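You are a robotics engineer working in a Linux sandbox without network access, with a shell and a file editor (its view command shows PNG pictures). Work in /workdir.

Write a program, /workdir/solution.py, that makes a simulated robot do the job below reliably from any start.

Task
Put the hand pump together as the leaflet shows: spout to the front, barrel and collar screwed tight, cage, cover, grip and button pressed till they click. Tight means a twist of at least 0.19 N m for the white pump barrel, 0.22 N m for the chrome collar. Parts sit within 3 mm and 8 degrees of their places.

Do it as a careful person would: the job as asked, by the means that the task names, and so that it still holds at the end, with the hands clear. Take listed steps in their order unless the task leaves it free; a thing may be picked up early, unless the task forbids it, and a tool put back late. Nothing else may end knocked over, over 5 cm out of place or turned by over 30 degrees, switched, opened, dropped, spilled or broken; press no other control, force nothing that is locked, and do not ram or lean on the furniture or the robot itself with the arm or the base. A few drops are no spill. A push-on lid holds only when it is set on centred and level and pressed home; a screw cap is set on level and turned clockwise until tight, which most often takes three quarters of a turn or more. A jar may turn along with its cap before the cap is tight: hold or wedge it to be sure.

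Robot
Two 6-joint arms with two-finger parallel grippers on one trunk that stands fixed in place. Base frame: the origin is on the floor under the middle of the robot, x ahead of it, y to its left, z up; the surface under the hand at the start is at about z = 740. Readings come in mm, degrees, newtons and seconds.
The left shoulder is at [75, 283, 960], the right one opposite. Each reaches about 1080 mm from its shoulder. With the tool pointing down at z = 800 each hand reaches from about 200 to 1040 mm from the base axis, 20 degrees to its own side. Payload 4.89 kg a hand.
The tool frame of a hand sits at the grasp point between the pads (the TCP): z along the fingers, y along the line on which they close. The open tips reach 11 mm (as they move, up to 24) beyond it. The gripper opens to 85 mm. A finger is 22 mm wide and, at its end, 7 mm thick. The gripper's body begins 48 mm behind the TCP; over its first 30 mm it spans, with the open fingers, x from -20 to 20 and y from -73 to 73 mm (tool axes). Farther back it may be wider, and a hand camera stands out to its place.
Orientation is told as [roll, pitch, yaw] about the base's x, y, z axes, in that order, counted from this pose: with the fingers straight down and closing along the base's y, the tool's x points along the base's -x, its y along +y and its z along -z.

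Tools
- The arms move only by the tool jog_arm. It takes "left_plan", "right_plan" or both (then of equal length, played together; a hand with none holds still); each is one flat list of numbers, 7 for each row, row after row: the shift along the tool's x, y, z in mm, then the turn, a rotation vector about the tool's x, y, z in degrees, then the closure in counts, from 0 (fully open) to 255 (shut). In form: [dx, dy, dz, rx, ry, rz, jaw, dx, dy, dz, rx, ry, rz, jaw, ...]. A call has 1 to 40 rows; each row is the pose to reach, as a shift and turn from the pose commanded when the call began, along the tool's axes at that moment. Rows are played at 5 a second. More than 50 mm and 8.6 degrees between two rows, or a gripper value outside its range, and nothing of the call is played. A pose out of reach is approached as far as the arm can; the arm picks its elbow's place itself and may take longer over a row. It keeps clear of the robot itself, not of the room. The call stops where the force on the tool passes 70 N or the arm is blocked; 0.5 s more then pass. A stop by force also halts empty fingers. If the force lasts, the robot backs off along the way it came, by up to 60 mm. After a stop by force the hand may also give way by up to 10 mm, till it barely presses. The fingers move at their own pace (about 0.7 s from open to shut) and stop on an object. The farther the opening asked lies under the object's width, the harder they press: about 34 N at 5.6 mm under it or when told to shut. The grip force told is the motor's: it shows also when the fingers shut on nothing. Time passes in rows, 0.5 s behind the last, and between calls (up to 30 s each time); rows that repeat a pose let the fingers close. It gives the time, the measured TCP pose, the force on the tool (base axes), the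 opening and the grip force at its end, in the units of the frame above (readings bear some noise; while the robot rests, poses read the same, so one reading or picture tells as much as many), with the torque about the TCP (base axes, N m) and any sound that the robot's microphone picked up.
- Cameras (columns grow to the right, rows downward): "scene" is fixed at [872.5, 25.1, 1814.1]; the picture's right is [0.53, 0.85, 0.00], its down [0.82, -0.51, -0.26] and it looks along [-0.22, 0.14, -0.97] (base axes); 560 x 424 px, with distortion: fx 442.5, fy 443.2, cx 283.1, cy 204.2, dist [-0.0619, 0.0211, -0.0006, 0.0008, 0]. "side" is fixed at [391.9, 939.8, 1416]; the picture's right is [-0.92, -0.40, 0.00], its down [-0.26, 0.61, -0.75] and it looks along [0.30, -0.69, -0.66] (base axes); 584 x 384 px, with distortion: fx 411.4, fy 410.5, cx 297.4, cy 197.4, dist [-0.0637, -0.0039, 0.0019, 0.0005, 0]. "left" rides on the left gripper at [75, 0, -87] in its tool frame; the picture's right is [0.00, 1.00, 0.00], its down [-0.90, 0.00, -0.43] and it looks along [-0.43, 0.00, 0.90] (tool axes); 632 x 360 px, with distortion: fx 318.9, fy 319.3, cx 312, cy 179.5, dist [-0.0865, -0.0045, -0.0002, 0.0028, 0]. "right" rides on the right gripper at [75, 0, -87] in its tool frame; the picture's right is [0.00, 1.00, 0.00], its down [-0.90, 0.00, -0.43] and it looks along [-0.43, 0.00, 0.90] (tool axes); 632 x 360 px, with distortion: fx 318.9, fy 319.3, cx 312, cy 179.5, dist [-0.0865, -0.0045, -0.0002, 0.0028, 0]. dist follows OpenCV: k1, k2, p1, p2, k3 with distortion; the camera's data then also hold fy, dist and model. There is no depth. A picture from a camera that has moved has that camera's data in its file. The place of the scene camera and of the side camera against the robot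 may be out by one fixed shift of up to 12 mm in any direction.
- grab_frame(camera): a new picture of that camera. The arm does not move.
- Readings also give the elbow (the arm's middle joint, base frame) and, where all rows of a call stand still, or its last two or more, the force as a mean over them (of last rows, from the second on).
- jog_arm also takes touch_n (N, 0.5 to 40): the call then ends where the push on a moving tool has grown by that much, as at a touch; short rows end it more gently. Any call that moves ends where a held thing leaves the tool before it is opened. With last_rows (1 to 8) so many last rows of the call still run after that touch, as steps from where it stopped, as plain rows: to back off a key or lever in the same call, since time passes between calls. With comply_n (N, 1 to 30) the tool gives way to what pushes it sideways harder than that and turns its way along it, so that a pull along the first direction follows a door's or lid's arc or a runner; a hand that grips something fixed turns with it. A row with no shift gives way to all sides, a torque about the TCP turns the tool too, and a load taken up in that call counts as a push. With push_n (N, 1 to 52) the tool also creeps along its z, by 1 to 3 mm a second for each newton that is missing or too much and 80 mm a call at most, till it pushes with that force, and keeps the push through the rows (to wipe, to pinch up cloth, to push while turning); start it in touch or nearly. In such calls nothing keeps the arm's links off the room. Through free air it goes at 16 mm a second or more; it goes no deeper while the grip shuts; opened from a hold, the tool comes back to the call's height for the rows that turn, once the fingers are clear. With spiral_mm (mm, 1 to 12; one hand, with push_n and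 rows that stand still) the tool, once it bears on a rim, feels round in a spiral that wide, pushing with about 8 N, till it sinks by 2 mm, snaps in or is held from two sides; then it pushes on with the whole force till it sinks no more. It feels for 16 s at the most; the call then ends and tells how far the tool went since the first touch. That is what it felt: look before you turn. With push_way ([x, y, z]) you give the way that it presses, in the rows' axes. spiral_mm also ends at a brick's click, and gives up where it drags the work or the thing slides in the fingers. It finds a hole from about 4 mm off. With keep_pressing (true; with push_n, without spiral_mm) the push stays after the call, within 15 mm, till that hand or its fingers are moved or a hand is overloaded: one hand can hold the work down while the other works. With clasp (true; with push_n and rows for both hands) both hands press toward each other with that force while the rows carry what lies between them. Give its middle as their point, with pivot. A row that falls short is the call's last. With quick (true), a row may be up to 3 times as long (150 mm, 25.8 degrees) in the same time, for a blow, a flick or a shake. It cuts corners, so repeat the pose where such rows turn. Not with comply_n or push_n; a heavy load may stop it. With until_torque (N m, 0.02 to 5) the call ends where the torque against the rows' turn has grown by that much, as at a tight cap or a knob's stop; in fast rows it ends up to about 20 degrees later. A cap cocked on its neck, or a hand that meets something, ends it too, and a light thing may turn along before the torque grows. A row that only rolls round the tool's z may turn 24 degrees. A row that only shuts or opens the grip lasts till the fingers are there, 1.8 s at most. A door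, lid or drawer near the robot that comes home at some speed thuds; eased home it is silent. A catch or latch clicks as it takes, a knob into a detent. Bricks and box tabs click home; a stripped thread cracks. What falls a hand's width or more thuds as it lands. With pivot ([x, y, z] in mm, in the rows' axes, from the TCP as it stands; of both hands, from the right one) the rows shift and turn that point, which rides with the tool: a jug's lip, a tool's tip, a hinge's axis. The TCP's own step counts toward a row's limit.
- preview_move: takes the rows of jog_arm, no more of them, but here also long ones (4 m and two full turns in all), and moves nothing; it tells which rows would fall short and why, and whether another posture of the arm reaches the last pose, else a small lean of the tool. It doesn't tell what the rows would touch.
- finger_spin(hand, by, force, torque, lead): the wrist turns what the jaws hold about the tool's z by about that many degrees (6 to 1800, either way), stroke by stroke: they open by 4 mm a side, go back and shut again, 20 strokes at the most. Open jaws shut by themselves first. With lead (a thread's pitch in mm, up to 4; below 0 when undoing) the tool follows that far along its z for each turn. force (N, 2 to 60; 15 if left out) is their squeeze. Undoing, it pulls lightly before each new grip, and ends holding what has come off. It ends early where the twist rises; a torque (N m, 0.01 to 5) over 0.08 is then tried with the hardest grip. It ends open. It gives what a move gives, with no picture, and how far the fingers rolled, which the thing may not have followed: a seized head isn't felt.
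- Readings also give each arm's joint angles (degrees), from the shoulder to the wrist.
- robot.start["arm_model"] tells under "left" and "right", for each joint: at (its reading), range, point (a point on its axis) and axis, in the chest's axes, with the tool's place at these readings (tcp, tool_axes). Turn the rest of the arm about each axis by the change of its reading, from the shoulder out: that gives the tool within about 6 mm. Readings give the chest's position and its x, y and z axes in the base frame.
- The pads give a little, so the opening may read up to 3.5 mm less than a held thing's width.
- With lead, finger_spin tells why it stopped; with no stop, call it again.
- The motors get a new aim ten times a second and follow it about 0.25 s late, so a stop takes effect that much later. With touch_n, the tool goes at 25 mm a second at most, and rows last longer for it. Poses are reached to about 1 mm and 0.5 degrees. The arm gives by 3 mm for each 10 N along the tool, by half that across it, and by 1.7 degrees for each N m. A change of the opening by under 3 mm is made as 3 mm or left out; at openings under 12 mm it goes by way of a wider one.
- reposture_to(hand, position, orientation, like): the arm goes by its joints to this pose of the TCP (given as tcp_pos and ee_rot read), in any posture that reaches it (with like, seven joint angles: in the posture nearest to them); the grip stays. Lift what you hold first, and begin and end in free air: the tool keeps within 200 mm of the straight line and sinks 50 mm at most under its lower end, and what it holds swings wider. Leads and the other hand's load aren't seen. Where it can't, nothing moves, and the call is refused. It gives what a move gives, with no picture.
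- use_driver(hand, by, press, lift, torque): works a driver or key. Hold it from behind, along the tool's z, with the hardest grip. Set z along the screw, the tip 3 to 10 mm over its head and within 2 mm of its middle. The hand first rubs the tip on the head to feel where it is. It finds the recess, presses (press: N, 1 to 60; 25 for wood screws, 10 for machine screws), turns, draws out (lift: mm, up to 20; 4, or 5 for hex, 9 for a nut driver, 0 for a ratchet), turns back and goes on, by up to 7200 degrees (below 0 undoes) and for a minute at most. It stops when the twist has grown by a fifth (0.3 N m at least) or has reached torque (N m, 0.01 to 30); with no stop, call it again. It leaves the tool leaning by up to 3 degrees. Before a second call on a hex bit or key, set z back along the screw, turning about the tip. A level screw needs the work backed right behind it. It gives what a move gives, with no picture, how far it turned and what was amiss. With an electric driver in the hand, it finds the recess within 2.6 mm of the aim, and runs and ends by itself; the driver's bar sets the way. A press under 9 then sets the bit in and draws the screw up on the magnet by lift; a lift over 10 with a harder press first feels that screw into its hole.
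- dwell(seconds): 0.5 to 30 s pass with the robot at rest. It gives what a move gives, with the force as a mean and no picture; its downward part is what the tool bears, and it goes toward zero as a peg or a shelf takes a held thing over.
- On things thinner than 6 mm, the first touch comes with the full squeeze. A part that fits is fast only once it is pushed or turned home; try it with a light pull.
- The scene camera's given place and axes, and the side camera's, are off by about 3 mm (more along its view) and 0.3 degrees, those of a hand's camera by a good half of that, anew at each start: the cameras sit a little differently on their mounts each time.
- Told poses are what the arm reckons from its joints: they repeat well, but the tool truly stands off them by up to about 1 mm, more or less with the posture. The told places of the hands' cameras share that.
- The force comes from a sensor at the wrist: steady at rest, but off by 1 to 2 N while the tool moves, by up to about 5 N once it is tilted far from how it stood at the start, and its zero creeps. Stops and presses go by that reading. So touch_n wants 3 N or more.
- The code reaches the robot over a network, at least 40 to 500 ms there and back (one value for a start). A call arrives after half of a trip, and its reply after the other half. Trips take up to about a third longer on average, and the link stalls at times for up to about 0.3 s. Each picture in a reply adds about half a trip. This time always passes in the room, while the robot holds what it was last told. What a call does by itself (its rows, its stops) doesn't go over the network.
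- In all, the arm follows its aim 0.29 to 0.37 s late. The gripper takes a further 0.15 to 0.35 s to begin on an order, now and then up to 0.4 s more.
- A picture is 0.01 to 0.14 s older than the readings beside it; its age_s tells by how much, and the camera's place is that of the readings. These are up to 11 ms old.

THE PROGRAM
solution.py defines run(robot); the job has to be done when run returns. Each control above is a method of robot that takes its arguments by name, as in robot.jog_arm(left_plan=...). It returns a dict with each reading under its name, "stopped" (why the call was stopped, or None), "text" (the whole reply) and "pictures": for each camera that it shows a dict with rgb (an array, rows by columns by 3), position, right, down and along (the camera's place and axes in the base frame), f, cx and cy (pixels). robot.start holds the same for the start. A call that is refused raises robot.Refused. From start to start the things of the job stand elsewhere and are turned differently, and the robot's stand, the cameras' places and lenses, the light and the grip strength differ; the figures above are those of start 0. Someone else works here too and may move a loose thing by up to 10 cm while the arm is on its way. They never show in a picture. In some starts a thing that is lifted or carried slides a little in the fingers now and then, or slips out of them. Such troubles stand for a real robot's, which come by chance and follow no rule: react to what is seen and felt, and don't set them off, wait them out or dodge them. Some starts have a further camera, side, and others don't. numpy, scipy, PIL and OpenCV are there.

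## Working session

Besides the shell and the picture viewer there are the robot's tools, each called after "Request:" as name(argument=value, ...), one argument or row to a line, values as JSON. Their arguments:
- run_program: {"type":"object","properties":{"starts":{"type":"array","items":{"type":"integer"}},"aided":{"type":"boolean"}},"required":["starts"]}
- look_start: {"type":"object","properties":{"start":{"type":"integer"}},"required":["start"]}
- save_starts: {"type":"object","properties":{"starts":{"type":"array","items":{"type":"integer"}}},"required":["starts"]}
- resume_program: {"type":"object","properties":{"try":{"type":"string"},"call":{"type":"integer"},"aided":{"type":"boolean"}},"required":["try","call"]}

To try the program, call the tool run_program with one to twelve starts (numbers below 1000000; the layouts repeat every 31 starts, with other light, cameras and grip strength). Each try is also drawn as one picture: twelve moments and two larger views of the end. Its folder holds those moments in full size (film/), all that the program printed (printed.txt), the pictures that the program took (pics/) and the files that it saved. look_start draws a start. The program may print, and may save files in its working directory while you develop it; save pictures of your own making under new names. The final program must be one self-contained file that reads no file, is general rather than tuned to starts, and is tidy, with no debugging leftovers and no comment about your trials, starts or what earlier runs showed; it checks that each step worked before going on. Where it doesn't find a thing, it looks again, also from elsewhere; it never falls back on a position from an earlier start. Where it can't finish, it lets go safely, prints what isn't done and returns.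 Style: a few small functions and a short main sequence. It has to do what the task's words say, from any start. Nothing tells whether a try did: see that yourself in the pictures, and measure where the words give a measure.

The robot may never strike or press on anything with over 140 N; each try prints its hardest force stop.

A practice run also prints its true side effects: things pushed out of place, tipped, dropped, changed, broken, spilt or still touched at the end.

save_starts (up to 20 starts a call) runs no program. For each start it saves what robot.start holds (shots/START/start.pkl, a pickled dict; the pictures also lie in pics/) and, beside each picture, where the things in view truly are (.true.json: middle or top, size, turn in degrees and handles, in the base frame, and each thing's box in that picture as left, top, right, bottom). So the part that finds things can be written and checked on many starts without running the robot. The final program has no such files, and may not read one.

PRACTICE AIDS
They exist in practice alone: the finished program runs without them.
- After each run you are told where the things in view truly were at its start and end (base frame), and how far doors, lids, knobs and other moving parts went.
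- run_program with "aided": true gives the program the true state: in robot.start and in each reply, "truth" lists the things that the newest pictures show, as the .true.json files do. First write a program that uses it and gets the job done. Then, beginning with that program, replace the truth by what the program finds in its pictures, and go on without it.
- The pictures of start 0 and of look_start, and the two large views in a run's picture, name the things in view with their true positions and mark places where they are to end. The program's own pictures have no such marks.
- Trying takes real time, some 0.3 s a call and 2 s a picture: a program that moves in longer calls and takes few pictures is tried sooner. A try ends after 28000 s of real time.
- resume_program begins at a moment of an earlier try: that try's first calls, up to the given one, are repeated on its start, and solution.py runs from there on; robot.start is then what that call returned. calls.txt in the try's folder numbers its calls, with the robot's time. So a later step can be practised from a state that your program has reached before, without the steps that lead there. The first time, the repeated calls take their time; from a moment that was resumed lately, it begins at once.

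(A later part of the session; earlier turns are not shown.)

```bash
cd /workdir; cat src/h_job.py; cat src/z_main.py
```

```text
# ---------------------------------------------------------------- looking round

SURVEY = {"right": [(690, -100, 1080, 25.5), (690, -260, 1080, 25.5), (760, -260, 1060, 0), (760, -100, 1060, 0)],
          "left": [(690, y, 1080, 25.5) for y in (560, 400, 240, 80)] + [(725, 80, 1127, 0), (725, 240, 1127, 0)]}


def survey(arms, aside=0):
    """Looks over the whole table with both hand cameras and notes what stands where."""
    views = []
    for arm in arms[::-1]:
        own = []
        for x, y, z, pitch in SURVEY[arm.side]:
            R = about("y", pitch) @ DOWN
            arm.travel(arm.raised(pose([x, y + aside, z] - R @ CAMERA[:3, 3], R), 0, 0), OPEN)
            own.append(arm.look())
        arm.camera.balance(own)
        views += own
    arms[0].room.study(views)


def sight_in(arm, shape, T, point):
    """Looks at a point of a thing from all round, which fixes both the thing's pose and the camera's place on the hand."""
    views = []
    for yaw, height in ((0, 75), (-70, 55), (-145, 85), (0, 125), (70, 85), (145, 55)):
        tools = pose(carry(T, point) + np.outer(height + np.arange(0, 80, 10), UP), about("z", yaw) @ DOWN)
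        usable = (arm.reach(tools) > 0) & (arm.clearance(tools, OPEN, horizon=15) > 12) & arm.overhead(tools)
        if usable.any():
            arm.travel(tools[usable.argmax()], OPEN)
            views.append(arm.look())
    if len(views) > 2:
        T, = calibrate([shape], [centre_camera(shape, T, views)], views, (4, 3, 2, 2, 2))
    if len(views) < 3 or edge_support(shape, T, views) < 0.3:
        raise Trouble(f"the {arm.side} camera can't be sighted in")
    return T


def get_bearings(arms):
    """Fixes the cameras' places and the pump's axis, and then finds everything anew with the cameras so sighted in."""
    (left, right), room = arms, arms[0].room
    survey(arms)
    room.base = sight_in(left, BASE, room.base, 45 * UP)
    sight_in(right, BOARD, room.board, BOARD.corners.min(0) + 20 * UP)
    survey(arms)


def look_at(arms, part, back, point=None):
    """Three views of the place where a part was last seen."""
    point = carry(arms[0].room.parts[part], part.shape.middle if point is None else point)
    for arm in sorted(arms, key=lambda arm: norm(point[:2] - arm.pan[:2]) - 150 * arm.sign - 1e3 * arm.sign * (point[2] > 820)):
        views = []
        while len(views) < 3 and (T := vantage(arm, point, part, views, back)) is not None:
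            arm.travel(T, OPEN)
            views.append(arm.look())
        if views:
            return views
    raise Trouble(f"no camera gets near the {part.name}")


def locate(arms, part):
    """Finds a loose part afresh: where it was, then farther round, then on the whole table. Gives the views that show it."""
    room = arms[0].room
    for aside in (0, 0, 60, -50, 30, -25):
        if part not in room.parts:
            survey(arms, aside)
        if part in room.parts:
            views = look_at(arms, part, 70)
            if room.inspect(part, views):
                return views
            views += look_at(arms, part, 170)
            region = room.around(part, 160)
            del room.parts[part]
            room.parts.update(room.search([part], views, region, 4))
    raise Lost(f"the {part.name} is nowhere to be seen")


def scout(arms, part):
    """Locates a part, and then any tall one that has left its place nearby and could be in the hand's way."""
    for other in arms[0].room.review(views := locate(arms, part)):
        locate(arms, other)
        views = locate(arms, part)
    return views


def sight_spout(arms):
    """Measures how the spout is turned on the barrel, and where its valve seat is."""
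    room = arms[0].room
    views = look_at(arms, SPOUT, 70, [SPOUT_SEAT, 0, 36])
    hiding = [(part.shape, room.parts[part]) for part in room.fitted if part is not SPOUT]
    starts = room.home(SPOUT) @ pose([0, 0, 0], about("z", np.arange(-21, 21.1, 3)))
    fits = [fit(SPOUT.shape, T, views, (1, 1, 0.5, 0.01, 0.01, 3), hiding=hiding) for T in starts]
    T = max(fits, key=lambda T: edge_support(SPOUT.shape, T, views, hiding))
    room.parts[SPOUT] = fit(Shape(SPOUT.shape.bodies[1]), T, views, (1, 1, 0.3, 0.01, 0.01, 0.01), (2, 2), hiding=hiding)
    return departure(T, room.home(SPOUT))[5]


# ---------------------------------------------------------------- handling

def pick(arm, part, grasp, there, views):
    """Takes a part and lifts it; views are those that showed where it lies."""
    room, T = arm.room, arm.room.parts[part]
    room.failed_grasps.append(T @ grasp)
    arm.travel(backed(T @ grasp, HOVER), opening_for(part))
    if views:
        views = [arm.look()] + [view for view in views if view.camera is arm.camera]
        T = fit(part.shape, T, views, (2, 2, 0.01, 0.01, 0.01, 2), (4, 3, 2, 2))
        if edge_support(part.shape, T, views[:1]) < 0.32:
            raise Trouble(f"the {part.name} is no longer where it was")
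    goal = T @ grasp
    arm.slide(backed(goal, 25))
    arm.feel(shifted(goal, -2 * part.thin * UP), 1.5 + 2.5 * part.thin, 4, 9)
    if norm(arm.tool[:3, 3] - goal[:3, 3]) > 3.5:
        raise Trouble(f"the fingers met something on their way to the {part.name}")
    if part is SEAL:  # a soft grip needs the finger tips clear of the ground
        arm.slide(shifted(goal, (arm.tool[2, 3] - goal[2, 3] + 2.1) * UP))
    arm.take(max(part.width - 8, 0))
    if not arm.holds or not -2.5 - 9 * (part is SEAL) < arm.width - part.width < 2.5:
        raise Trouble(f"the fingers did not get the {part.name}")
    off = departure(np.linalg.inv(arm.tool) @ T, np.linalg.inv(grasp)) * [part is not GASKET, 0, 1, 0, 1, 1]
    arm.load = part, nudge(np.linalg.inv(there), off, np.linalg.inv(there)[:3, 3])
    if not room.threaded(part):
        arm.slide(shifted(arm.aim, LIFT * UP))
    room.failed_grasps.clear()


def check_hold(arm):
    """Looks whether the part has slid in the fingers, and notes how it lies in them now. The gasket swings in its pinch."""
    (part, held), view = arm.load, arm.look()
    T = arm.tool @ held
    if part is GASKET:
        axes = T[:3, :3]
        slides, spread = grid(np.arange(-7.5, 8, 2.5), [0], (-2, 0, 2)) @ axes.T, (2, 0.7, 1, 4, 4, 0.1)
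    else:
        across = unit(np.cross(arm.tool[:3, 1], UP))
        axes = np.c_[across, arm.tool[:3, 1], np.cross(across, arm.tool[:3, 1])]
        slides, spread = np.outer((0, 3, 6, 9), -UP), (0.3, 0.3, 1.5, 0.5, 3, 1)
    fits = [fit(part.shape, shifted(T, slid), [view], spread, (5, 4, 3, 2), axes) for slid in slides]
    scores = [edge_support(part.shape, U, [view]) - 0.006 * norm(slid) * (part is not GASKET) for slid, U in zip(slides, fits)]
    U = fits[np.argmax(scores)]
    if max(scores) > 0.3 and norm(carry(U, part.shape.corners) - carry(T, part.shape.corners)).max() > 2 * (part is not GASKET):
        arm.load = part, np.linalg.inv(arm.tool) @ U


def tool_for(arm, place):
    return place @ np.linalg.inv(arm.load[1])


def release(arm):
    part, held = arm.load
    arm.room.parts[part], arm.load = arm.tool @ held, None
    arm.grip(opening_for(part) - 3)
    arm.slide(backed(arm.aim, HOVER - 10))


def set_down(arm, place):
    arm.travel(tool_for(arm, shifted(place, LIFT * UP)))
    check_hold(arm)
    arm.slide(tool_for(arm, shifted(place, 14 * UP)))
    arm.feel(tool_for(arm, shifted(place, -4 * UP)), 6, 4, 9)
    arm.room.laid[arm.load[0]] = place
    release(arm)


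def landing(room, part):
    """The pose at which a part is let go. The gasket, held by its wall, is hooked over the barrel's top."""
    if part is not GASKET:
        return room.home(part)
    T = shifted(room.home(part), (room.entry(part) + 1 - room.home(part)[2, 3]) * UP)
    return nudge(T, np.r_[0, 0, 0, 6 * T[:3, 0]], carry(T, [0, GASKET_WALL, 0]))


def fetch(arms, part):
    """Gets a part into the left hand, upright; if it lies amiss or too far off, it is moved first."""
    left, room = arms[0], arms[0].room
    for _ in range(6):
        views = [] if room.standoff(part) < np.inf else scout(arms, part)
        if tilt(room.parts[part]) < 1:
            way = plan(left, part, fitting_grasps(part), landing(room, part)[None], 0)[1]
            if way:
                return pick(left, part, *way[:2], views)
        move(arms, part, views)
    raise Trouble(f"the {part.name} can't be brought upright")


def make_room(arms):
    """Moves the parts aside that the growing pump would hem in."""
    room = arms[0].room
    for part in PARTS[PARTS.index(GASKET):]:
        if part in room.parts and room.crowded(carry(room.parts[part], part.shape.middle)[:2]):
            move(arms, part, scout(arms, part))


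def move(arms, part, views):
    """Puts a part on a free spot: upright in the left arm's reach, or a step nearer to that."""
    best = (-np.inf, None, None)
    for option in plan_move(arms, part):
        best = max(best, option, key=lambda o: o[0])
        if best[0] > 0:
            break
    if best[1] is None:
        raise Trouble(f"there is no way to take the {part.name}")
    _, arm, (grasp, there, place) = best
    pick(arm, part, grasp, there, views)
    set_down(arm, place)


# ---------------------------------------------------------------- fitting

SEATED = 2.4  # mm by which a part that is home may be felt off its height
TIGHT, HOME = 0.28, 0.47  # N m that a screwed part must be felt to bear, and that show it to be at its thread's end
GIVE = 0.6  # mm by which arm and fingers give for each newton of a push


def seat(arm, part):
    """Lowers the held part onto the pump as far as it goes; where it meets a rim, it tries a little aside."""
    room = arm.room
    place = landing(room, part)
    over = room.entry(part) - place[2, 3] + 5 * (part is GASKET)
    arm.travel(tool_for(arm, shifted(place, (over + 22) * UP)))
    check_hold(arm)
    for radius, way in [(0, 0), *itertools.product((1.4, 2.8), (0, 180, 60, 240, 120, 300))]:
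        goal = tool_for(arm, shifted(place, about("z", float(way))[:, 0] * radius))
        arm.slide(shifted(goal, (over + 5) * UP))
        arm.feel(shifted(goal, -4 * UP), 4 + part.proud)
        if (arm.tool @ arm.load[1])[2, 3] < room.home(part)[2, 3] + part.proud:
            return
        arm.slide(shifted(goal, (over + 8) * UP), touch=15)
        if arm.stopped:
            return
    raise Trouble(f"the {part.name} does not go on")


def from_above(T, height, opening, yaw=0.0):
    """The tool pose that has the finger tips at a height on the axis of a pose."""
    return pose(T[:3, 3] + (height + tip_reach(opening)) * UP, about("z", yaw) @ DOWN)


def screw(arm, part, by):
    """Turns a part on its thread by some degrees at most, lets go of it, and tells whether it got tight."""
    arm.room.parts[part], arm.load = arm.room.home(part), None
    arm.order(arm.robot.finger_spin, hand=arm.side, by=by, force=30, torque=0.45, lead=2)
    arm.aim, arm.opening, tight = arm.tool, arm.width, "rose to the torque" in arm.stopped
    arm.slide(backed(arm.aim, HOVER - 10))
    return tight


def reach_round(arm, part):
    """Lowers the open fingers round a part that sits on its thread."""
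    grasp = from_above(arm.room.home(part), part.tips, part.width)
    arm.travel(backed(grasp, HOVER), opening_for(part) + 6)
    arm.feel(grasp, 2, step=9)
    if norm(arm.tool[:3, 3] - grasp[:3, 3]) > 4:
        raise Trouble(f"the fingers do not get round the {part.name}")


def draw_up(arm, part):
    """Turns a part on in small steps until the wrist feels its twist, and tells the most that it felt."""
    zero, most = arm.twist, 0
    arm.grip(part.width - 14)
    for _ in range(40):
        arm.play((arm.aim @ pose([0, 0, 0], about("z", 0.7)))[None])
        most = max(most, arm.twist - zero)
        if most > HOME:
            break
    arm.grip(opening_for(part) + 6)
    arm.slide(backed(arm.aim, HOVER - 10))
    return most


def tighten(arm, part):
    """Screws a part down and measures that it is tight. Drawing up the collar draws up the barrel under it as well."""
    reach_round(arm, part)
    if not screw(arm, part, 720):
        raise Trouble(f"the {part.name} does not screw down")
    reach_round(arm, part)
    twist = draw_up(arm, part)
    if twist < TIGHT:
        raise Trouble(f"the {part.name} does not get tight")
    print(f"The {part.name} is tight at {twist:.2f} N m.")


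def centre_gasket(arm):
    """Shuts the fingers round the barrel's top from two sides, so that a gasket which hangs there drops down."""
    home, height = arm.room.home(BARREL), BARREL.shape.height
    for yaw in (0.0, 90.0):
        arm.travel(from_above(home, height + 20, OPEN, yaw), OPEN)
        arm.feel(from_above(home, height - 6, OPEN, yaw), 2, step=9)
        arm.grip(55)
        arm.grip(OPEN)


def press(arm, part, yaw):
    """Pushes on a part with the finger tips, until it clicks if it should, and tells how high it then stands."""
    home = arm.room.home(part)
    down = from_above(home, part.top, part.straddle, yaw)
    start = max(arm.room.entry(part) - home[2, 3] + 3, 12) if part.straddle else 12
    arm.travel(shifted(down, (start + 12) * UP), part.straddle)
    arm.slide(shifted(down, start * UP))
    arm.feel(shifted(down, -5 * UP), 6.5, 7)
    for force in (22, 36, 50) if part.clicks else () if part.screws or part is GASKET else (15,):
        height = arm.tool[2, 3] - down[2, 3]
        if -SEATED < height < part.proud and (not arm.room.latched(part) if part.clicks else height > 1.5):
            arm.play(np.array([arm.aim] * 8), push_n=force)
            arm.slide(shifted(arm.aim, (GIVE * force + 5) * UP))
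            arm.feel(shifted(down, -5 * UP), 6.5, 7)
    height = arm.tool[2, 3] - down[2, 3]
    if part.straddle:
        if arm.squeeze > 1.5:  # the part stands askew between the fingers
            height = max(height, 2 * SEATED)
        arm.grip(part.straddle + 10)
    arm.slide(shifted(down, (start + 12) * UP))
    return height


def push_home(arm, part):
    """Pushes a part down, a ring that hangs askew from several sides, and notes where it then is."""
    room, home = arm.room, arm.room.home(part)
    room.parts[part] = home
    if part is GASKET:
        centre_gasket(arm)
    for yaw in (0.0, 45.0, -45.0, 90.0) if part.thin else (0.0,):
        height = press(arm, part, yaw)
        if height < SEATED:
            break
    room.parts[part] = shifted(home, height * UP)
    if height < -SEATED:
        room.drop(part)


def install(arms, part):
    """Fits one part and checks that it is home. One that was left on the pump is felt for first."""
    left, room = arms[0], arms[0].room
    if room.standoff(part) < np.inf:
        push_home(left, part)
    if room.standoff(part) > SEATED:
        fetch(arms, part)
        if not room.threaded(part):
            seat(left, part)
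        if part.screws:
            screw(left, part, 980)
        else:
            release(left)
        push_home(left, part)
    if room.standoff(part) > SEATED:
        raise Trouble(f"the {part.name} is not on its seat")
    if part.clicks and not left.clicked:
        raise Trouble(f"the {part.name} has not clicked")
    room.parts[part], left.clicked = room.home(part), False
    room.fitted.append(part)


def true_spout(arms):
    """Turns the spout back to the front if the collar has dragged it along."""
    left, room = arms[0], arms[0].room
    for tolerance in (1, 1.2, 2, 3):
        if abs(sight_spout(arms)) < tolerance:
            return
        grasps = pose([82, 0, 14 + tip_reach(20)], about("z", [0.0, 180]) @ DOWN)
        grasp = grasps[np.argmax(ease(left, SPOUT, room.parts[SPOUT] @ grasps, 34))]
        left.travel(backed(room.parts[SPOUT] @ grasp, HOVER), 34)
        left.feel(room.parts[SPOUT] @ grasp, 2)
        left.grip(18)
        left.slide(room.home(SPOUT) @ grasp)
        left.grip(34)
        left.slide(backed(left.aim, HOVER))
    raise Trouble("the spout does not point to the front")


def reset_spout(arms):
    """The right hand holds the spout while the left one eases the collar, and keeps it to the front while that is tightened."""
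    (left, right), room = arms, arms[0].room
    R = about("y", 50.0) @ about("z", 180.0) @ DOWN
    grasp = pose([84, 0, 20] - (tip_reach(20) - 10) * R[:, 2], R)
    reach_round(left, COLLAR)
    left.stays = right.stays = True
    right.travel(backed(room.parts[SPOUT] @ grasp, HOVER), 40)
    right.feel(room.parts[SPOUT] @ grasp, 2)
    right.take(10)
    if not right.holds or abs(right.width - 22) > 4:
        raise Trouble("the fingers did not get the spout")
    left.take(COLLAR.width - 14)
    left.slide(left.aim @ pose([0, 0, 0], about("z", -45.0)))
    left.grip(opening_for(COLLAR) + 6)
    left.slide(backed(left.aim, HOVER - 10))
    right.slide(room.home(SPOUT) @ grasp)
    tighten(left, COLLAR)
    right.grip(40)
    right.slide(backed(right.aim, HOVER))
    left.stays = right.stays = False


def clamp_spout(arms):
    """Tightens the collar, and does it anew if that has taken the spout along."""
    for tolerance in (2.5, 2.5, 3.5, 5):
        tighten(arms[0], COLLAR)
        if abs(sight_spout(arms)) < tolerance:
            return
        reset_spout(arms)
    raise Trouble("the spout does not stay to the front")


def recover(arm):
    """Gets a hand away from where it is, and sets down what it holds."""
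    arm.stays = False
    if arm.load:
        part, held = arm.load
        arm.slide(shifted(arm.aim, HOVER * UP))
        spots = arm.room.spots(part, [arm])
        if not len(spots):
            raise Trouble(f"there is no free place for the {part.name}")
        places, worth = next(resting_places(part, spots, True, arm.pan))
        load, arm.load = arm.load, None
        worth = worth + ease(arm, part, places @ np.linalg.inv(held), opening_for(part))
        arm.load = load
        set_down(arm, places[worth.argmax()])
    elif arm.clearance(arm.aim[None], arm.width, horizon=16)[0] < 15 or not arm.overhead(arm.aim[None])[0]:
        arm.grip(min(max(arm.opening, arm.width) + 8, OPEN))
        arm.slide(backed(arm.aim, HOVER - 10))


def persist(arms, step, *what):
    """Tries a step again after trouble, a few times."""
    for left in range(9, -1, -1):
        try:
            return step(*what)
        except Trouble as trouble:
            print(trouble)
            for arm in arms:
                with contextlib.suppress(Trouble):
                    recover(arm)
            if not left:
                raise


def run(robot):
    room = Room()
    left, right = arms = [Arm(robot, side, room) for side in ("left", "right")]
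    left.other, right.other = right, left
    try:
        persist(arms, get_bearings, arms)
        persist(arms, make_room, arms)
        for part in PARTS:
            persist(arms, install, arms, part)
            if part is BARREL:
                persist(arms, tighten, left, part)
            if part is COLLAR:
                persist(arms, true_spout, arms)
                persist(arms, clamp_spout, arms)
        print("The pump is put together." if room.latched(BUTTON) else "All parts are on, but a catch has come out again.")
    except (Trouble, Lost) as trouble:
        print(f"Stopped: {trouble}. Not done:", ", ".join(part.name for part in PARTS if part not in room.fitted))
    for arm in arms:
        with contextlib.suppress(Trouble):
            arm.travel(arm.rest)
```

```bash
cd /workdir; cat src/f_arm.py; cat dev/t_drag.py; cat dev/build.py; cat dev/debug.py; cat dev/brief.sh
```

```text
# ---------------------------------------------------------------- the arms

OPEN, UPPER_ARM, FOREARM = 85.0, 425.0, 392.2
HAND = np.array([(0, 0, -88, 44), (0, 0, -135, 45), (0, 0, -185, 48), (75, 0, -87, 32), (45, 0, -112, 32)], float)


@functools.cache
def finger_points(width):
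    bodies = fingers(width).bodies
    return np.vstack([b.corners for b in bodies]
                     + [line for k, b in enumerate(bodies) for line, _ in b.outline(None, 5 if k < 2 else 18, ())])


class Arm:
    """An arm: aim is the pose it was told, tool the pose it reads, and load the part it holds with its pose in the tool."""

    def __init__(self, robot, side, room):
        self.robot, self.side, self.room, self.camera = robot, side, room, Camera()
        self.sign = 1 if side == "left" else -1
        self.pan = np.array([60.0, 420.0 * self.sign, robot.start["chest position"][2]])
        self.rest = pose([520, 540 * self.sign, 1060], DOWN)
        self.opening, self.load, self.clicked, self.other, self.stays = OPEN, None, False, None, False
        self.read(robot.start)
        self.aim = self.tool

    def read(self, reply):
        rotation = Rotation.from_euler("xyz", reply[self.side + "_ee_rot"], degrees=True).as_matrix()
        self.tool = pose(reply[self.side + "_tcp_pos"], rotation @ DOWN)
        self.width, self.stopped = reply[self.side + "_grip_width"], reply["stopped"] or ""
        self.squeeze, self.twist = reply[self.side + "_grasp_force"], reply[self.side + "_ft_torque"][2]
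        self.holds = self.width > 2 and self.squeeze > 3
        heard = reply["text"].partition("heard:")[2].partition("\n")[0]
        self.clicked |= "snap" in heard or "click" in heard
        self.room.catches += heard.count("snap") + heard.count("click") - heard.count("pop")

    def order(self, control, **arguments):
        try:
            self.read(control(**arguments))
        except self.robot.Refused as refusal:
            raise Trouble(f"the robot refused: {refusal}") from None

    def wrist(self, position, axis):
        """The direction from which the last joint counts, and the places of the wrist's three joints."""
        last = position - 242 * axis
        x, y = np.moveaxis((last - self.pan)[..., :2], -1, 0)
        heading = np.arctan2(y, x) + self.sign * np.arcsin(np.minimum(134 / np.hypot(x, y), 1))
        side = np.stack([-np.sin(heading), np.cos(heading), 0 * heading], -1)
        zero = unit(np.cross(side, axis))
        return zero, np.stack([last, last + 99.7 * zero, last + 99.7 * zero + 134 * self.sign * side], -2)

    def spin(self, T):
        """The angle of the last joint."""
        zero = self.wrist(T[..., :3, 3], T[..., :3, 2])[0]
        return np.degrees(np.arctan2(-np.sum(zero * T[..., :3, 1], -1), np.sum(zero * T[..., :3, 0], -1)))

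    def reach(self, T):
        """How much reach is left at a pose; below 0 if the arm can't get there."""
        left = UPPER_ARM + FOREARM - 5 - norm(self.wrist(T[..., :3, 3], T[..., :3, 2])[1][..., 2, :] - self.pan)
        return np.where((abs(self.spin(T)) < 169) & (tilt(T) > 123), left, -1)

    def balls(self, T):
        """The middles and radii of balls round the hand's body, the wrist and the forearm."""
        joints = self.wrist(T[..., :3, 3], T[..., :3, 2])[1]
        back, far = unit(self.pan - joints[..., 2:, :]), norm(self.pan - joints[..., 2:, :])[..., None]
        cosine = np.clip((far ** 2 + FOREARM ** 2 - UPPER_ARM ** 2) / (2 * FOREARM * far), -1, 1)
        way = cosine * back + np.sqrt(1 - cosine ** 2) * unit(UP - back * back[..., 2:])
        forearm = joints[..., 2:, :] + np.arange(0, 211, 70)[:, None] * way
        return np.concatenate([carry(T, HAND[:, :3]), joints[..., :2, :], forearm], -2), np.r_[HAND[:, 3], 55, 55, [72] * 4]

    def clearance(self, T, width, without=(), horizon=8):
        """How far the arm and its load stay from the room at a stack of poses."""
        points = finger_points(round(width))
        if self.load:
            part, held = self.load
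            points, without = np.vstack([points, carry(held, part.shape.skin[0][:120])]), [part]
        middles, radii = self.balls(T)
        body = self.room.distance(middles, radii.max() + horizon, without) - radii
        return np.minimum(self.room.distance(carry(T, points), horizon, without).min(-1), body.min(-1))

    def overhead(self, T):
        """Whether the open fingers are higher than the loose parts round them, at a stack of poses."""
        return carry(T, finger_points(OPEN))[..., 2].min(1) > self.room.skyline(T[:, :2, 3]) + 6

    def leg(self, a, b, fineness=1):
        """Poses a row apart from a to b, with the last joint turning the way that its range allows."""
        def between(t):
            position, axis = (np.outer(1 - t, a[:3, k]) + np.outer(t, b[:3, k]) for k in (3, 2))
            axis, spin = unit(axis), np.radians(np.interp(t, (0, 1), (self.spin(a), self.spin(b))))[:, None]
            zero = self.wrist(position, axis)[0]
            x = np.cos(spin) * zero + np.sin(spin) * np.cross(axis, zero)
            return pose(position, np.stack([x, np.cross(axis, x), axis], -1))

        rough = Rotation.from_matrix(between(np.linspace(0, 1, 13))[:, :3, :3])
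        turned = 12 * np.degrees((rough[1:] * rough[:-1].inv()).magnitude().max())
        stride = 46 if not self.load else 9 if self.load[0] is BALL else 18
        rows = int(max(norm(b[:3, 3] - a[:3, 3]) / stride, turned / 7.8)) + 1
        return between(np.linspace(0, 1, rows * fineness + 1)[1:])

    def raised(self, T, height, pull):
        """A pose lifted to a height and drawn in toward the shoulder, as far as asked or as its reach needs."""
        inward = unit((self.pan - T[:3, 3]) * [1, 1, 0])
        options = shifted(T, UP * max(height - T[2, 3], 0) + np.outer(np.arange(pull, 300, 10), inward))
        return options[np.argmax(self.reach(options) > 3)]

    def route(self, goal, width):
        """The shortest way to a pose that keeps off the room: up, across and down."""
        hang = carry(self.load[1], self.load[0].shape.corners)[:, 2].max() if self.load else 0
        heights = TABLE + max(hang, 24) + np.arange(65 if self.load else 115, 330, 25)
        near = norm(goal[:2, 3] - self.aim[:2, 3]) < 45
        best, least = None, np.inf
        for back, height, pull in itertools.product((0, 70), [0] * bool(near) + list(heights), (0, 90)):
            if back and best:
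                break
            out, over = backed(self.aim, back), backed(goal, back)
            keys = [self.aim, out, self.raised(out, height, pull), self.raised(over, height, pull), over, goal]
            legs = [(a, b) for a, b in itertools.pairwise(keys) if not np.allclose(a, b)] or [(goal, goal)]
            path = np.concatenate([self.leg(a, b, 2 if self.load else 3) for a, b in legs])
            if len(path) < least and self.reach(path[3:]).min(initial=0) >= 0:
                gaps = self.clearance(path, width, horizon=16)
                cost = len(path) + np.sum(np.maximum(15 - gaps, 0) ** 2) / 6
                if cost < least and gaps.min() > min(gaps[0], 1.5) - 0.5:
                    best, least = legs, cost
        if best is None:
            raise Trouble(f"there is no free way for the {self.side} arm")
        path = np.concatenate([rows for a, b in best for rows in (self.leg(a, b), b[None])] + [goal[None]])
        return self.lowered(path, width) if self.load else path

    def lowered(self, path, width):
        """A way made to run as low as the room allows, so that the load can't fall far."""
        (part, held), keys = self.load, np.concatenate([self.aim[None], path])
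        spare = carry(keys @ held, part.shape.corners)[..., 2].min(1) - TABLE - 45
        sinks = np.minimum.outer(spare.clip(0), np.arange(0, 200, 10))
        options = shifted(keys[:, None], -sinks[..., None] * UP)
        free = (self.clearance(options, width, horizon=20) > 19) & (self.reach(options) > 0)
        lowest = keys[:, 2, 3] - np.max(sinks * np.cumprod(free, 1), 1)
        lowest[[0, -1]] = keys[[0, -1], 2, 3]
        heights = np.max(lowest - 2 * norm(keys[:, None, :2, 3] - keys[:, :2, 3]), 1)
        keys = shifted(keys, np.outer(np.minimum(heights - keys[:, 2, 3], 0), UP))
        low = np.concatenate([self.leg(a, b) for a, b in itertools.pairwise(keys) if not np.allclose(a, b)] + [path[-2:]])
        gaps = [self.clearance(way, width, horizon=12).min() for way in (low, path)]
        return low if gaps[0] >= gaps[1] - 0.5 else path

    def play(self, path, **options):
        """Runs through poses until they end or the robot stops."""
        while len(path):
            steps = np.linalg.inv(self.aim) @ path[:40]
            turns = Rotation.from_matrix(steps[:, :3, :3]).as_rotvec(degrees=True)
            count = max(1, np.argmin(np.append((norm(turns) < 170) & (norm(np.diff(turns, axis=0, prepend=0)) < 8.5), False)))
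            rows = np.c_[steps[:count, :3, 3], turns[:count], np.full(count, np.clip((85.3 - self.opening) / 0.335, 0, 255))]
            self.order(self.robot.jog_arm, **{self.side + "_plan": rows.ravel().tolist()}, **options)
            self.follow(path[count - 1])
            if self.load and ("left the tool" in self.stopped or not self.holds):
                part, held = self.load
                self.room.parts[part], self.load = self.tool @ held, None
                if self.room.standoff(part) == np.inf:
                    self.room.drop(part)
                raise Trouble(f"the {part.name} slipped out of the fingers")
            path = path[:0] if self.stopped else path[count:]

    def follow(self, goal):
        """Keeps track of the pose that the arm was told, which its readings only scatter round."""
        if "row's line" in self.stopped:
            way = unit(goal[:3, 3] - self.aim[:3, 3])
            goal = pose(self.aim[:3, 3] + way * (way @ (self.tool[:3, 3] - self.aim[:3, 3])), goal[:3, :3])
        off = departure(self.tool, goal)
        adrift = norm(off[:3]) > 2 or norm(off[3:]) > 2 or "now the measured" in self.stopped
        self.aim = self.tool if adrift else nudge(goal, off * (0 if self.stopped else 0.25), goal[:3, 3])

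    def travel(self, goal, opening=None):
        """Goes to a pose through free air, once the other arm is out of the way, unless that is to stay."""
        if goal is not self.rest and not self.other.stays and norm(self.other.aim[:3, 3] - self.other.rest[:3, 3]) > 10:
            self.other.travel(self.other.rest)
        path = self.route(goal, self.width if opening is None else opening)
        self.opening = self.opening if opening is None else opening
        self.play(path)
        if self.stopped or norm(self.tool[:3, 3] - goal[:3, 3]) > 5:
            raise Trouble(f"the {self.side} arm did not get where it should: {self.stopped}")

    def slide(self, goal, touch=None, step=9.0):
        """Goes straight to a pose; with a touch force it feels its way, and slowly at the end."""
        way = departure(goal, self.aim)
        length = max(norm(way[:3]), 0.1)
        stride = min(15 if self.load else 30, 7 * length / (norm(way[3:]) + 0.1))
        marks = np.r_[0:8:2.5, 10:length:step] if touch else np.r_[0, 0:length:stride]
        path = np.array([nudge(self.aim, way * (1 - mark / length), self.aim[:3, 3]) for mark in marks[marks < length][::-1]])
        self.play(path, **({"touch_n": touch} if touch else {}))

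    def feel(self, goal, least, touch=5, step=3.5):
        """Feels its way toward a pose; a touch more than the least distance short of it is made sure of."""
        for _ in range(3):
            before = self.tool
            self.slide(goal, touch, step)
            if norm(self.tool[:3, 3] - goal[:3, 3]) < least or norm(self.tool[:3, 3] - before[:3, 3]) < 1.5:
                break

    def grip(self, opening):
        self.opening = opening
        self.play(self.aim[None])

    def take(self, opening):
        """Shuts the fingers and waits for them to come to rest, which takes a while on rubber."""
        for _ in range(7):
            width, squeeze = self.width, self.squeeze
            self.grip(opening)
            if abs(self.width - width) < 0.5 and abs(self.squeeze - squeeze) < 2.5:
                break

    def look(self):
        picture = self.robot.grab_frame(camera=self.side)["pictures"][self.side]
        return self.room.hide(View(picture, self.camera, self.tool, self.width))
# forces the cure: the spout is set 10 degrees clockwise before the collar is tightened
def _yaws(arm):
    arm.robot.grab_frame(camera='scene'); t=_S['truth']
    return [t.get(k,{}).get('yaw') for k in ('barrel','gasket','spout','collar')]
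DRAG=-10
def true_spout(arms):
    arm=arms[0]; room=arm.room; now=sight_spout(arms)
    grasps = pose([82, 0, 14 + tip_reach(20)], about("z", [0.0, 180]) @ DOWN)
    grasp = grasps[np.argmax(ease(arm, SPOUT, room.parts[SPOUT] @ grasps, 34))]
    S=room.parts[SPOUT]
    arm.travel(backed(S @ grasp, HOVER), 34); arm.feel(S @ grasp, 2); arm.grip(18)
    arm.slide(S@pose([0,0,0],about('z',DRAG-now))@grasp)
    arm.grip(34); arm.slide(backed(arm.aim,50)); sight_spout(arms)
def _order(self, control, _f=Arm.order, **kw):
    _f(self, control, **kw)
    if self.stays: _say('YAWS', _yaws(self))
Arm.order=_order
_wrap('reset_spout', lambda arms: _say('RESET begin', _yaws(arms[0])), lambda r, arms: _say('RESET end', _yaws(arms[0])))
_wrap('clamp_spout', None, lambda r, arms: _say('CLAMPED', _yaws(arms[0])))
import sys,glob,pickle,base64,zlib
s=''.join(open(f).read() for f in sorted(glob.glob('/workdir/src/*.py')))
for extra in sys.argv[1:]:
    if '@' in extra:   # try@call : resume state
        t,n=extra.split('@'); d=pickle.load(open(f'/workdir/runs/{t}/rec.pkl','rb'))['snaps'][int(n)]
        s+='\nRESUME=%r\n'%base64.b64encode(zlib.compress(pickle.dumps((int(n),d)))).decode()
    else: s+='\n\n'+(open(f'/workdir/dev/{extra}.py').read() if '=' not in extra else extra+'\n')
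open('/workdir/solution.py','w').write(s); compile(s,'solution.py','exec'); print(len(s.split('\n')),'lines')
import pickle, time, traceback, base64, zlib
np.set_printoptions(precision=1, suppress=True, linewidth=200)
_NAMES = {'blue valve ball':'ball','black gasket':'gasket','chrome spout':'spout','green outlet valve':'valve','orange plunger':'plunger','grey guide bush':'bush','red rod seal':'seal','yellow ball cage':'cage','white pump barrel':'barrel','chrome valve cover':'cover','chrome collar':'collar','black ribbed grip':'grip','grey grip button':'button'}
_S = dict(n=0, t=0.0, truth={}, views=[], snaps={}, last='')
_log = open('log.txt', 'w')
def _say(*a):
    print(f"[{_S['n']} {_S['t']:.0f}s]", *a, file=_log, flush=True)
class _Spy:
    def __init__(s, robot):
        s.robot, s.start, s.Refused = robot, robot.start, robot.Refused
        s.note(robot.start)
    def note(s, r):
        _S['t'] = r.get('t', _S['t'])
        for t in r.get('truth') or []:
            _S['truth'][_NAMES.get(t['name'], t['name'])] = t
    def __getattr__(s, name):
        def call(**kw):
            _S['n'] += 1; _S['last'] = name
            try: r = getattr(s.robot, name)(**kw)
            except s.Refused as e:
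                _say('REFUSED', name, e, kw); raise
            s.note(r)
            if name == 'grab_frame':
                _S['pic'] = dict(r['pictures'][kw['camera']]); _S['pic']['rgb'] = cv2.imencode('.png', _S['pic']['rgb'])[1]
            else:
                side = kw.get('hand') or ('left' if 'left_plan' in kw else 'right')
                opts = {k: v for k, v in kw.items() if 'plan' not in k and k != 'hand'}
                extra = [l for l in r['text'].split('\n') if any(w in l for w in ('heard', 'reach', 'spiral', 'sank', 'felt', 'rolled'))]
                _say('     .', name[:3], side[0], len(kw.get(side + '_plan', [])) // 7, opts or '', np.array(r[side + '_tcp_pos']), np.array(r[side + '_ee_rot']), 'F', np.array(r[side + '_contact_force']), 'w', r[side + '_grip_width'], r[side + '_grasp_force'], 'tz', r[side + '_ft_torque'][2], (r['stopped'] or '')[:110], *extra)
            return r
        return call
def _err(part, T):
    t = _S['truth'].get(part.name)
    c = carry(T, part.shape.middle)
    return f"{part.name} at {c} tilt {tilt(T):.1f}" + (f" err {c - t['centre']} true tilt {t['tilt']}" if t else '')
def _state(arms):
    room = arms[0].room
    return dict(board=room.board, base=room.base, leaflet=room.leaflet, table=room.table, tops=room.tops,
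                fixtures=[([b.corners if isinstance(b, Hull) else (b.inner, b.outer, b.low, b.high) for b in sh.bodies], U) for sh, U in room.fixtures],
                parts={p.name: U for p, U in room.parts.items()}, fitted=[p.name for p in room.fitted],
                arms=[dict(mount=a.camera.mount, tint=a.camera.tint, aim=a.aim, opening=a.opening, load=a.load and (a.load[0].name, a.load[1])) for a in arms])
def _restore(arms, d):
    room = arms[0].room; P = {p.name: p for p in PARTS}
    room.board = d.get('board')
    room.base, room.leaflet, room.table, room.tops = d['base'], d['leaflet'], d['table'], d['tops']
    room.fixtures = [(Shape(*[Tube(*b) if isinstance(b, tuple) else Hull(b) for b in bs]), U) for bs, U in d['fixtures']]
    room.parts = {P[k]: U for k, U in d['parts'].items()}; room.fitted = [P[k] for k in d['fitted']]; room.catches = sum(p.clicks for p in room.fitted)
    for a, e in zip(arms, d['arms']):
        a.camera.mount, a.camera.tint, a.aim, a.opening = e['mount'], e['tint'], e['aim'], e['opening']
        a.load = e['load'] and (P[e['load'][0]], e['load'][1])
def _wrap(name, before=None, after=None):
    if name not in globals(): return
    f = globals()[name]
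    def g(*a, **k):
        if before: before(*a, **k)
        try: r = f(*a, **k)
        except (Trouble, Lost) as e:
            if not hasattr(e, 'told'):
                e.told = True; _say('!! TROUBLE', e, [x.name for x in traceback.extract_tb(e.__traceback__) if x.name != 'g'])
            raise
        if after: after(r, *a, **k)
        return r
    globals()[name] = g
def _look(self, _f=Arm.look):
    v = _f(self)
    _S['views'].append(dict(n=_S['n'], pic=_S['pic'], side=self.side, tool=self.tool, width=self.width, mount=self.camera.mount, tint=self.camera.tint, truth=dict(_S['truth']),
                            parts={p.name: U for p, U in self.room.parts.items()}, load=self.load and (self.load[0].name, self.load[1]), by=[x.name for x in traceback.extract_stack() if x.name != 'g'][-2]))
    return v
Arm.look = _look
def _snap(arms, part):
    _S['snaps'][_S['n']] = _state(arms); _say('==== INSTALL', part.name, 'last', _S['last']); _dump()
def _dump():
    pickle.dump(dict(views=_S['views'], snaps=_S['snaps']), open('rec.pkl', 'wb'))
_wrap('install', _snap)
_wrap('survey', None, lambda r, arms, *a: _say('survey found', len(arms[0].room.parts)))
_wrap('get_bearings', None, lambda r, arms, *a: (_say('bearings', *['\n      ' + _err(p, T) for p, T in arms[0].room.parts.items()]), _S['snaps'].update({_S['n']: _state(arms)})))
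_wrap('sight_in', None, lambda r, arm, *a: _say('axis', arm.side, r[:3, 3].round(2).tolist(), 'yaw %.2f' % departure(r, np.eye(4))[5], 'mount', departure(arm.camera.mount, CAMERA).round(2).tolist()))
_wrap('locate', None, lambda r, arms, part, *a: _say('located', _err(part, arms[0].room.parts[part])))
_wrap('examine', None, lambda r, part, *a: _say('  examine %.2f' % r[0], _err(part, r[1])))
_wrap('sight_spout', None, lambda r, arms: _say('spout yaw %.1f' % r, 'seat', carry(arms[0].room.parts[SPOUT], [SPOUT_SEAT, 0, 0]), _S['truth'].get('spout', {}).get('yaw')))
_wrap('make_room'); _wrap('fetch'); _wrap('move')
def _review(self, views, _f=Room.review):
    old = dict(self.parts); r = _f(self, views)
    if r: _say("REVIEW tall gone", [p.name for p in r])
    for p, T in self.parts.items():
        if T is not old.get(p): _say('REVIEW moved', _err(p, T))
    return r
Room.review = _review
_wrap('pick', lambda arm, part, grasp, *a: _say('pick', arm.side, part.name, 'lean %.0f tool tilt %.0f' % (180 - tilt(grasp), 180 - tilt(arm.room.parts[part] @ grasp)), grasp[:3, 3]))
_wrap('check_hold', lambda arm, *a: _S.update(held=arm.load[1]), lambda r, arm, *a: _say('  hold', _err(arm.load[0], arm.tool @ arm.load[1]), 'changed', departure(arm.load[1], _S['held'])))
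_wrap('set_down', lambda arm, place: _say('set_down', arm.side, place[:3, 3], 'tilt %.0f' % tilt(place)))
_wrap('seat', lambda arm, part: _say('seat', part.name), lambda r, arm, part: _say('seated', part.name, arm.load and departure(arm.tool @ arm.load[1], arm.room.home(part))[:3]))
_wrap('tighten', lambda arm, part: _say('tighten', part.name))
_wrap('push_home', None, lambda r, arm, part: _say('PUSHED', part.name, '%.1f' % arm.room.standoff(part), 'clicked', arm.clicked))
_wrap('recover', lambda arm: _say('recover', arm.side))
RESUME = None
ONLY = None
_run = run
def run(robot):
    robot = _Spy(robot)
    try:
        if RESUME:
            n, d = pickle.loads(zlib.decompress(base64.b64decode(RESUME))); _S['n'] = n
            globals()['get_bearings'] = lambda arms: _restore(arms, d)
            if d['fitted']: globals()['make_room'] = lambda arms: None
            globals()['install'] = (lambda f: lambda arms, part: None if part in arms[0].room.fitted else f(arms, part))(install)
            globals()['tighten'] = (lambda f: lambda arm, part, *a: None if part.name in d['fitted'] else f(arm, part, *a))(tighten)
        if ONLY:
            def stop(arms, part, f=install):
                if PARTS.index(part) > [p.name for p in PARTS].index(ONLY): raise SystemExit
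                f(arms, part)
            globals()['install'] = stop
        _run(robot)
    except SystemExit:
        pass
    except BaseException:
        _say(traceback.format_exc()); raise
    finally:
        _say('END cpu', round(time.process_time())); _dump()
#!/bin/sh
# brief.sh RUNPREFIX : key lines
for d in runs/$1*; do echo "== $d"; grep -E 'TROUBLE|REVIEW|REFUSED|Traceback|Error|survey found|spout yaw|END' $d/log.txt | cut -c1-170; echo "   pushed:" $(grep PUSHED $d/log.txt | awk '{printf "%s:%s%s ", $4,$5,($7=="True"?"c":"")}'); done
```

```bash
cd /workdir; cat src/e_room.py; cat dev/hold_reach.py; cat dev/ramps.py
```

```text
# ---------------------------------------------------------------- the room

class Room:
    """What stands where."""

    def __init__(self):
        self.base = self.board = self.leaflet = self.table = self.tops = None
        self.fixtures, self.parts, self.fitted = [], {}, []
        self.false_leads, self.failed_grasps = [], []
        self.laid = {}  # the poses in which parts were set down
        self.catches = 0  # those heard to snap in, less those heard to pop out

    def furnish(self, views):
        """Finds the table and what stands on it besides the pump's parts."""
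        board, others = find_boards(views)
        table, half = find_table(views)
        self.leaflet = find_leaflet(views)
        self.table = np.all(abs(into(table, level(AREA, TABLE))[..., :2]) < half + 2, -1)
        self.fixtures = [(Shape(box((half[0] + 5, half[0] + 200), (-900, 900), (0, 900))), table), (LEAFLET, self.leaflet)]
        for T, (x, y) in others:
            self.table &= ((AREA[..., 1] - T[1, 3]) * np.sign(board[1, 3] - T[1, 3]) > y + 3) | (abs(AREA[..., 0] - T[0, 3]) > x + 15)
            self.fixtures.append((Shape(box((-x, x), (-y, y), (0, 8)), box((20 - x, x - 20), (20 - y, y - 20), (8, 55))), T))
        if self.base is None:
            self.base, board = calibrate([BASE, BOARD], [find_base(views, self.table), board], views, (4, 3, 2, 2))
        self.board = board
        self.fixtures += [(BOARD, board)] + [(shape, board @ pose(at)) for shape, at in NESTS]
        self.tops = 8 * sum(self.distance(level(AREA, TABLE + z), 1, PARTS) < 0 for z in (6, 14))

    def study(self, views):
        """Notes what stands where, from views of the whole table."""
        for view in views:
            view.label()
        self.furnish(views)
        views = [self.hide(view) for view in views]
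        self.parts = {part: self.parts[part] for part in self.fitted}
        for count, least in ((3, 0.6), (6, 0)):
            self.parts.update(self.search([part for part in PARTS if part not in self.parts], views, self.table, count, least))

    def hide(self, view):
        """Leaves the leaflet and the pump out of a view's colours."""
        if self.base is not None:
            pump = [(NUT, self.base), (NECK, self.base)] + [(part.shape, self.parts[part]) for part in self.fitted]
            for shape, T in [(LEAFLET, self.leaflet)] + pump:
                view.seen[view.cover(shape, T, 3)] = UNSEEN
        return view

    def distance(self, P, horizon, without=()):
        """How far points are from the nearest thing, up to a horizon."""
        flat = P.reshape(-1, 3)
        nearest, low, high = np.minimum(flat[:, 2] - TABLE, horizon), flat.min(0), flat.max(0)
        things = self.fixtures + [(BASE, self.base)] * (self.base is not None)
        for shape, T in things + [(part.shape, T) for part, T in self.parts.items() if part not in without]:
            corners = carry(T, shape.corners)
            least, most = corners.min(0) - horizon - 1, corners.max(0) + horizon + 1
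            if np.all(least < high) and np.all(most > low):
                near = np.all((flat > least) & (flat < most), 1)
                nearest[near] = np.minimum(nearest[near], shape.distance(into(T, flat[near])))
        return nearest.reshape(P.shape[:-1])

    def search(self, parts, views, region, count, least=0.6):
        """The poses of those of the parts that the views show in a region, off the places of the others."""
        region = region & self.table
        for other, T in self.parts.items():
            if other not in parts:
                region[region] = other.shape.distance(into(T, level(AREA[region], carry(T, other.shape.middle)[2]))) > 2
        rests = {lift: region & grown(self.tops == lift, 12) for lift in (0, 8, 16)}
        found = candidates(parts, views, rests, count) if parts and region.any() else []
        return assign([(score - self.doubt(part, T), part, T) for score, part, T in found], least)

    def doubt(self, part, T):
        """How much it speaks against a pose that a close look has failed to find the part there."""
        return 0.5 * sum(other is part and norm(carry(T, part.shape.middle) - place) < 20 for other, place in self.false_leads)

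    def around(self, part, radius):
        return norm(AREA - carry(self.parts[part], part.coloured.middle)[:2]) < radius

    def inspect(self, part, views):
        """Whether close views show a part about where it was; notes its pose if so."""
        lifts = np.unique(self.tops[self.around(part, part.shape.radius + 4)])
        guesses = [self.parts[part], *self.search([part], views, self.around(part, 25), 2).values()]
        score, T = max((examine(part, T, views, lifts) for T in guesses), key=lambda option: option[0])
        twin = {BUSH: BUTTON, BUTTON: BUSH}.get(part)
        if twin in self.loose() and examine(twin, T, views, lifts)[0] > max(score, 0.3):
            self.parts[part], self.parts[twin] = self.parts[twin], T
            return False
        if score > 0.25:
            self.parts[part] = right_way(part, T, views, self.laid.get(part, T)[:3, 2])
        else:
            self.false_leads.append((part, carry(self.parts[part], part.shape.middle)))
        return score > 0.25

    def review(self, views):
        """Follows loose parts that the views show to have left their places, and tells the tall ones among them."""
        strays = []
        for part in self.loose():
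            T, tall, bare = self.parts[part], self.crown(part) > TABLE + 70, bareness(part, self.parts[part], views)
            if bare > (0.4 if tall else 0.92):
                U = self.search([part], views, self.around(part, 125), 3, 1.5).get(part, T)
                if bare > 0.6 or norm(U[:3, 3] - T[:3, 3]) > 20:
                    self.parts[part] = U
                    strays += [part] * bool(tall)
        return strays

    def loose(self):
        return [part for part in self.parts if part not in self.fitted]

    def crown(self, part):
        return carry(self.parts[part], part.shape.corners)[:, 2].max()

    def skyline(self, xy):
        """How high the loose parts stand that are near some places, or may have been moved there since they were seen."""
        return np.max([self.crown(part) * (norm(xy - self.parts[part][:2, 3]) < 180) for part in self.loose()] + [0 * xy[:, 0]], 0)

    def top(self, T):
        """The height over the table of the lowest top round a place."""
        return self.tops[norm(AREA - T[:2, 3]) < 40].min(initial=8)

    def home(self, part):
        """The pose of a part in the finished pump."""
        T = shifted(self.base, part.seat * UP)
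        if part in (VALVE, COVER):
            T[:2, 3] = carry(self.parts[SPOUT], [SPOUT_SEAT, 0, 0])[:2]
        return T @ pose([0, 0, 0], about("z", 180.3 * (part is SPOUT)))

    def standoff(self, part):
        """How high a part stands over its place on the pump; infinite if it is elsewhere."""
        off = self.parts.get(part, np.eye(4))[:3, 3] - self.home(part)[:3, 3]
        return off[2] if norm(off[:2]) < 12 and off[2] > -10 else np.inf

    def threaded(self, part):
        return part.screws and self.standoff(part) < part.proud

    def latched(self, part):
        """Whether all the catches up to that of a part are in."""
        return self.catches >= sum(other.clicks for other in PARTS[:PARTS.index(part) + 1])

    def drop(self, part):
        """Notes that a part has fallen onto the table from where it was."""
        self.laid.pop(part, None)
        self.parts[part] = rested(part, carry(self.parts[part], part.shape.middle)[:2], np.eye(3), 0)

    def entry(self, part):
        """The height of the top of the pump over which a part has to go."""
        home = self.home(part)
        under = [other for other in self.fitted if norm(self.parts[other][:2, 3] - home[:2, 3]) < 10]
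        return max([self.parts[other][2, 3] + other.shape.height for other in under] + [home[2, 3] + 8])

    def crowded(self, xy):
        """Whether the finished pump would leave the hand no room over some places."""
        spout = self.home(SPOUT)
        return SPOUT.shape.distance(into(spout, level(xy, spout[2, 3] + 10))) < 58

    def spots(self, part, arms):
        """Free level places that the arms reach, for setting a part down, best first."""
        taken = np.any([self.distance(level(AREA, TABLE + self.tops + z), 1, [part]) < 0.9 for z in (2, 12, 24)], 0)
        free = np.maximum(*[depth(self.table & ~taken & (self.tops == lift)) for lift in (0, 8)])
        worth = np.minimum(free - 0.6 * part.shape.radius, 45) - 1e3 * (free < 0.6 * part.shape.radius + 8)
        across = (AREA[..., 1] > self.base[1, 3]) != (self.parts[part][1, 3] > self.base[1, 3])
        worth -= 1e3 * grown(self.crowded(AREA), 10) + norm(AREA - self.parts[part][:2, 3]) / 20 + 2 * len(self.fitted) * across
        for arm in arms:
            worth -= np.abs(norm(AREA - arm.pan[:2]) - 680) ** 2 / 1200 + 1e3 * (norm(AREA - arm.pan[:2]) > 880)
        worth += np.minimum(self.distance(level(AREA, TABLE + 90), 90, [part]), 90) / 4
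        found = peaks(worth, level(AREA, TABLE + self.tops), 8)
        return np.reshape([spot for score, spot in found if score > -500], (-1, 3))
exec(open('/workdir/dev/mocklib.py').read())
for s in range(31):
    room,robot,(left,right)=setup(s)
    for p in PARTS[:9]: room.parts[p]=room.home(p); room.fitted.append(p)
    S=room.home(SPOUT); out=[]
    for lean in (30,45,55,70,85):
        best=[]
        for flip in (0,180):
            R=about('y',float(lean))@about('z',float(flip))@DOWN
            T=S@pose([84,0,20]-(tip_reach(20)-10)*R[:,2],R)
            w=UPPER_ARM+FOREARM-5-norm(right.wrist(T[:3,3],T[:3,2])[1][2]-right.pan)
            best.append(f'{w:4.0f}/{right.spin(T):4.0f}')
        out.append(f'{lean}:'+' '.join(best))
    print(s,room.base[:2,3],*out,sep=' | ')
import re,sys,glob
for d in sorted(glob.glob(f'/workdir/runs/{sys.argv[1]}_*')):
    L=open(d+'/log.txt').read(); print('==',d.split('/')[-1],*re.findall(r'RAMP without.*',L),*re.findall(r'seated collar.*',L),*re.findall(r'heard: *\w*crack.*',L))
    m=re.findall(r'RAMP set on collar \[(.*)\]',L)
    if not m: continue
    y0=float(m[-1].split(',')[2]); out=[]
    for a,t,y in re.findall(r'RAMP (\d+\.\d) tz (\S+) \[(.*)\]',L):
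        b,s,c=[float(v) if 'None' not in v else 0 for v in y.split(',')]
        tot=y0-c; tot+=360*round((float(a)-tot)/360); out.append(f'{tot:.0f}:{float(t):.2f}'.replace('0.','.'))
    print(' '.join(out[7:]),'| barrel,spout',b,s)
```

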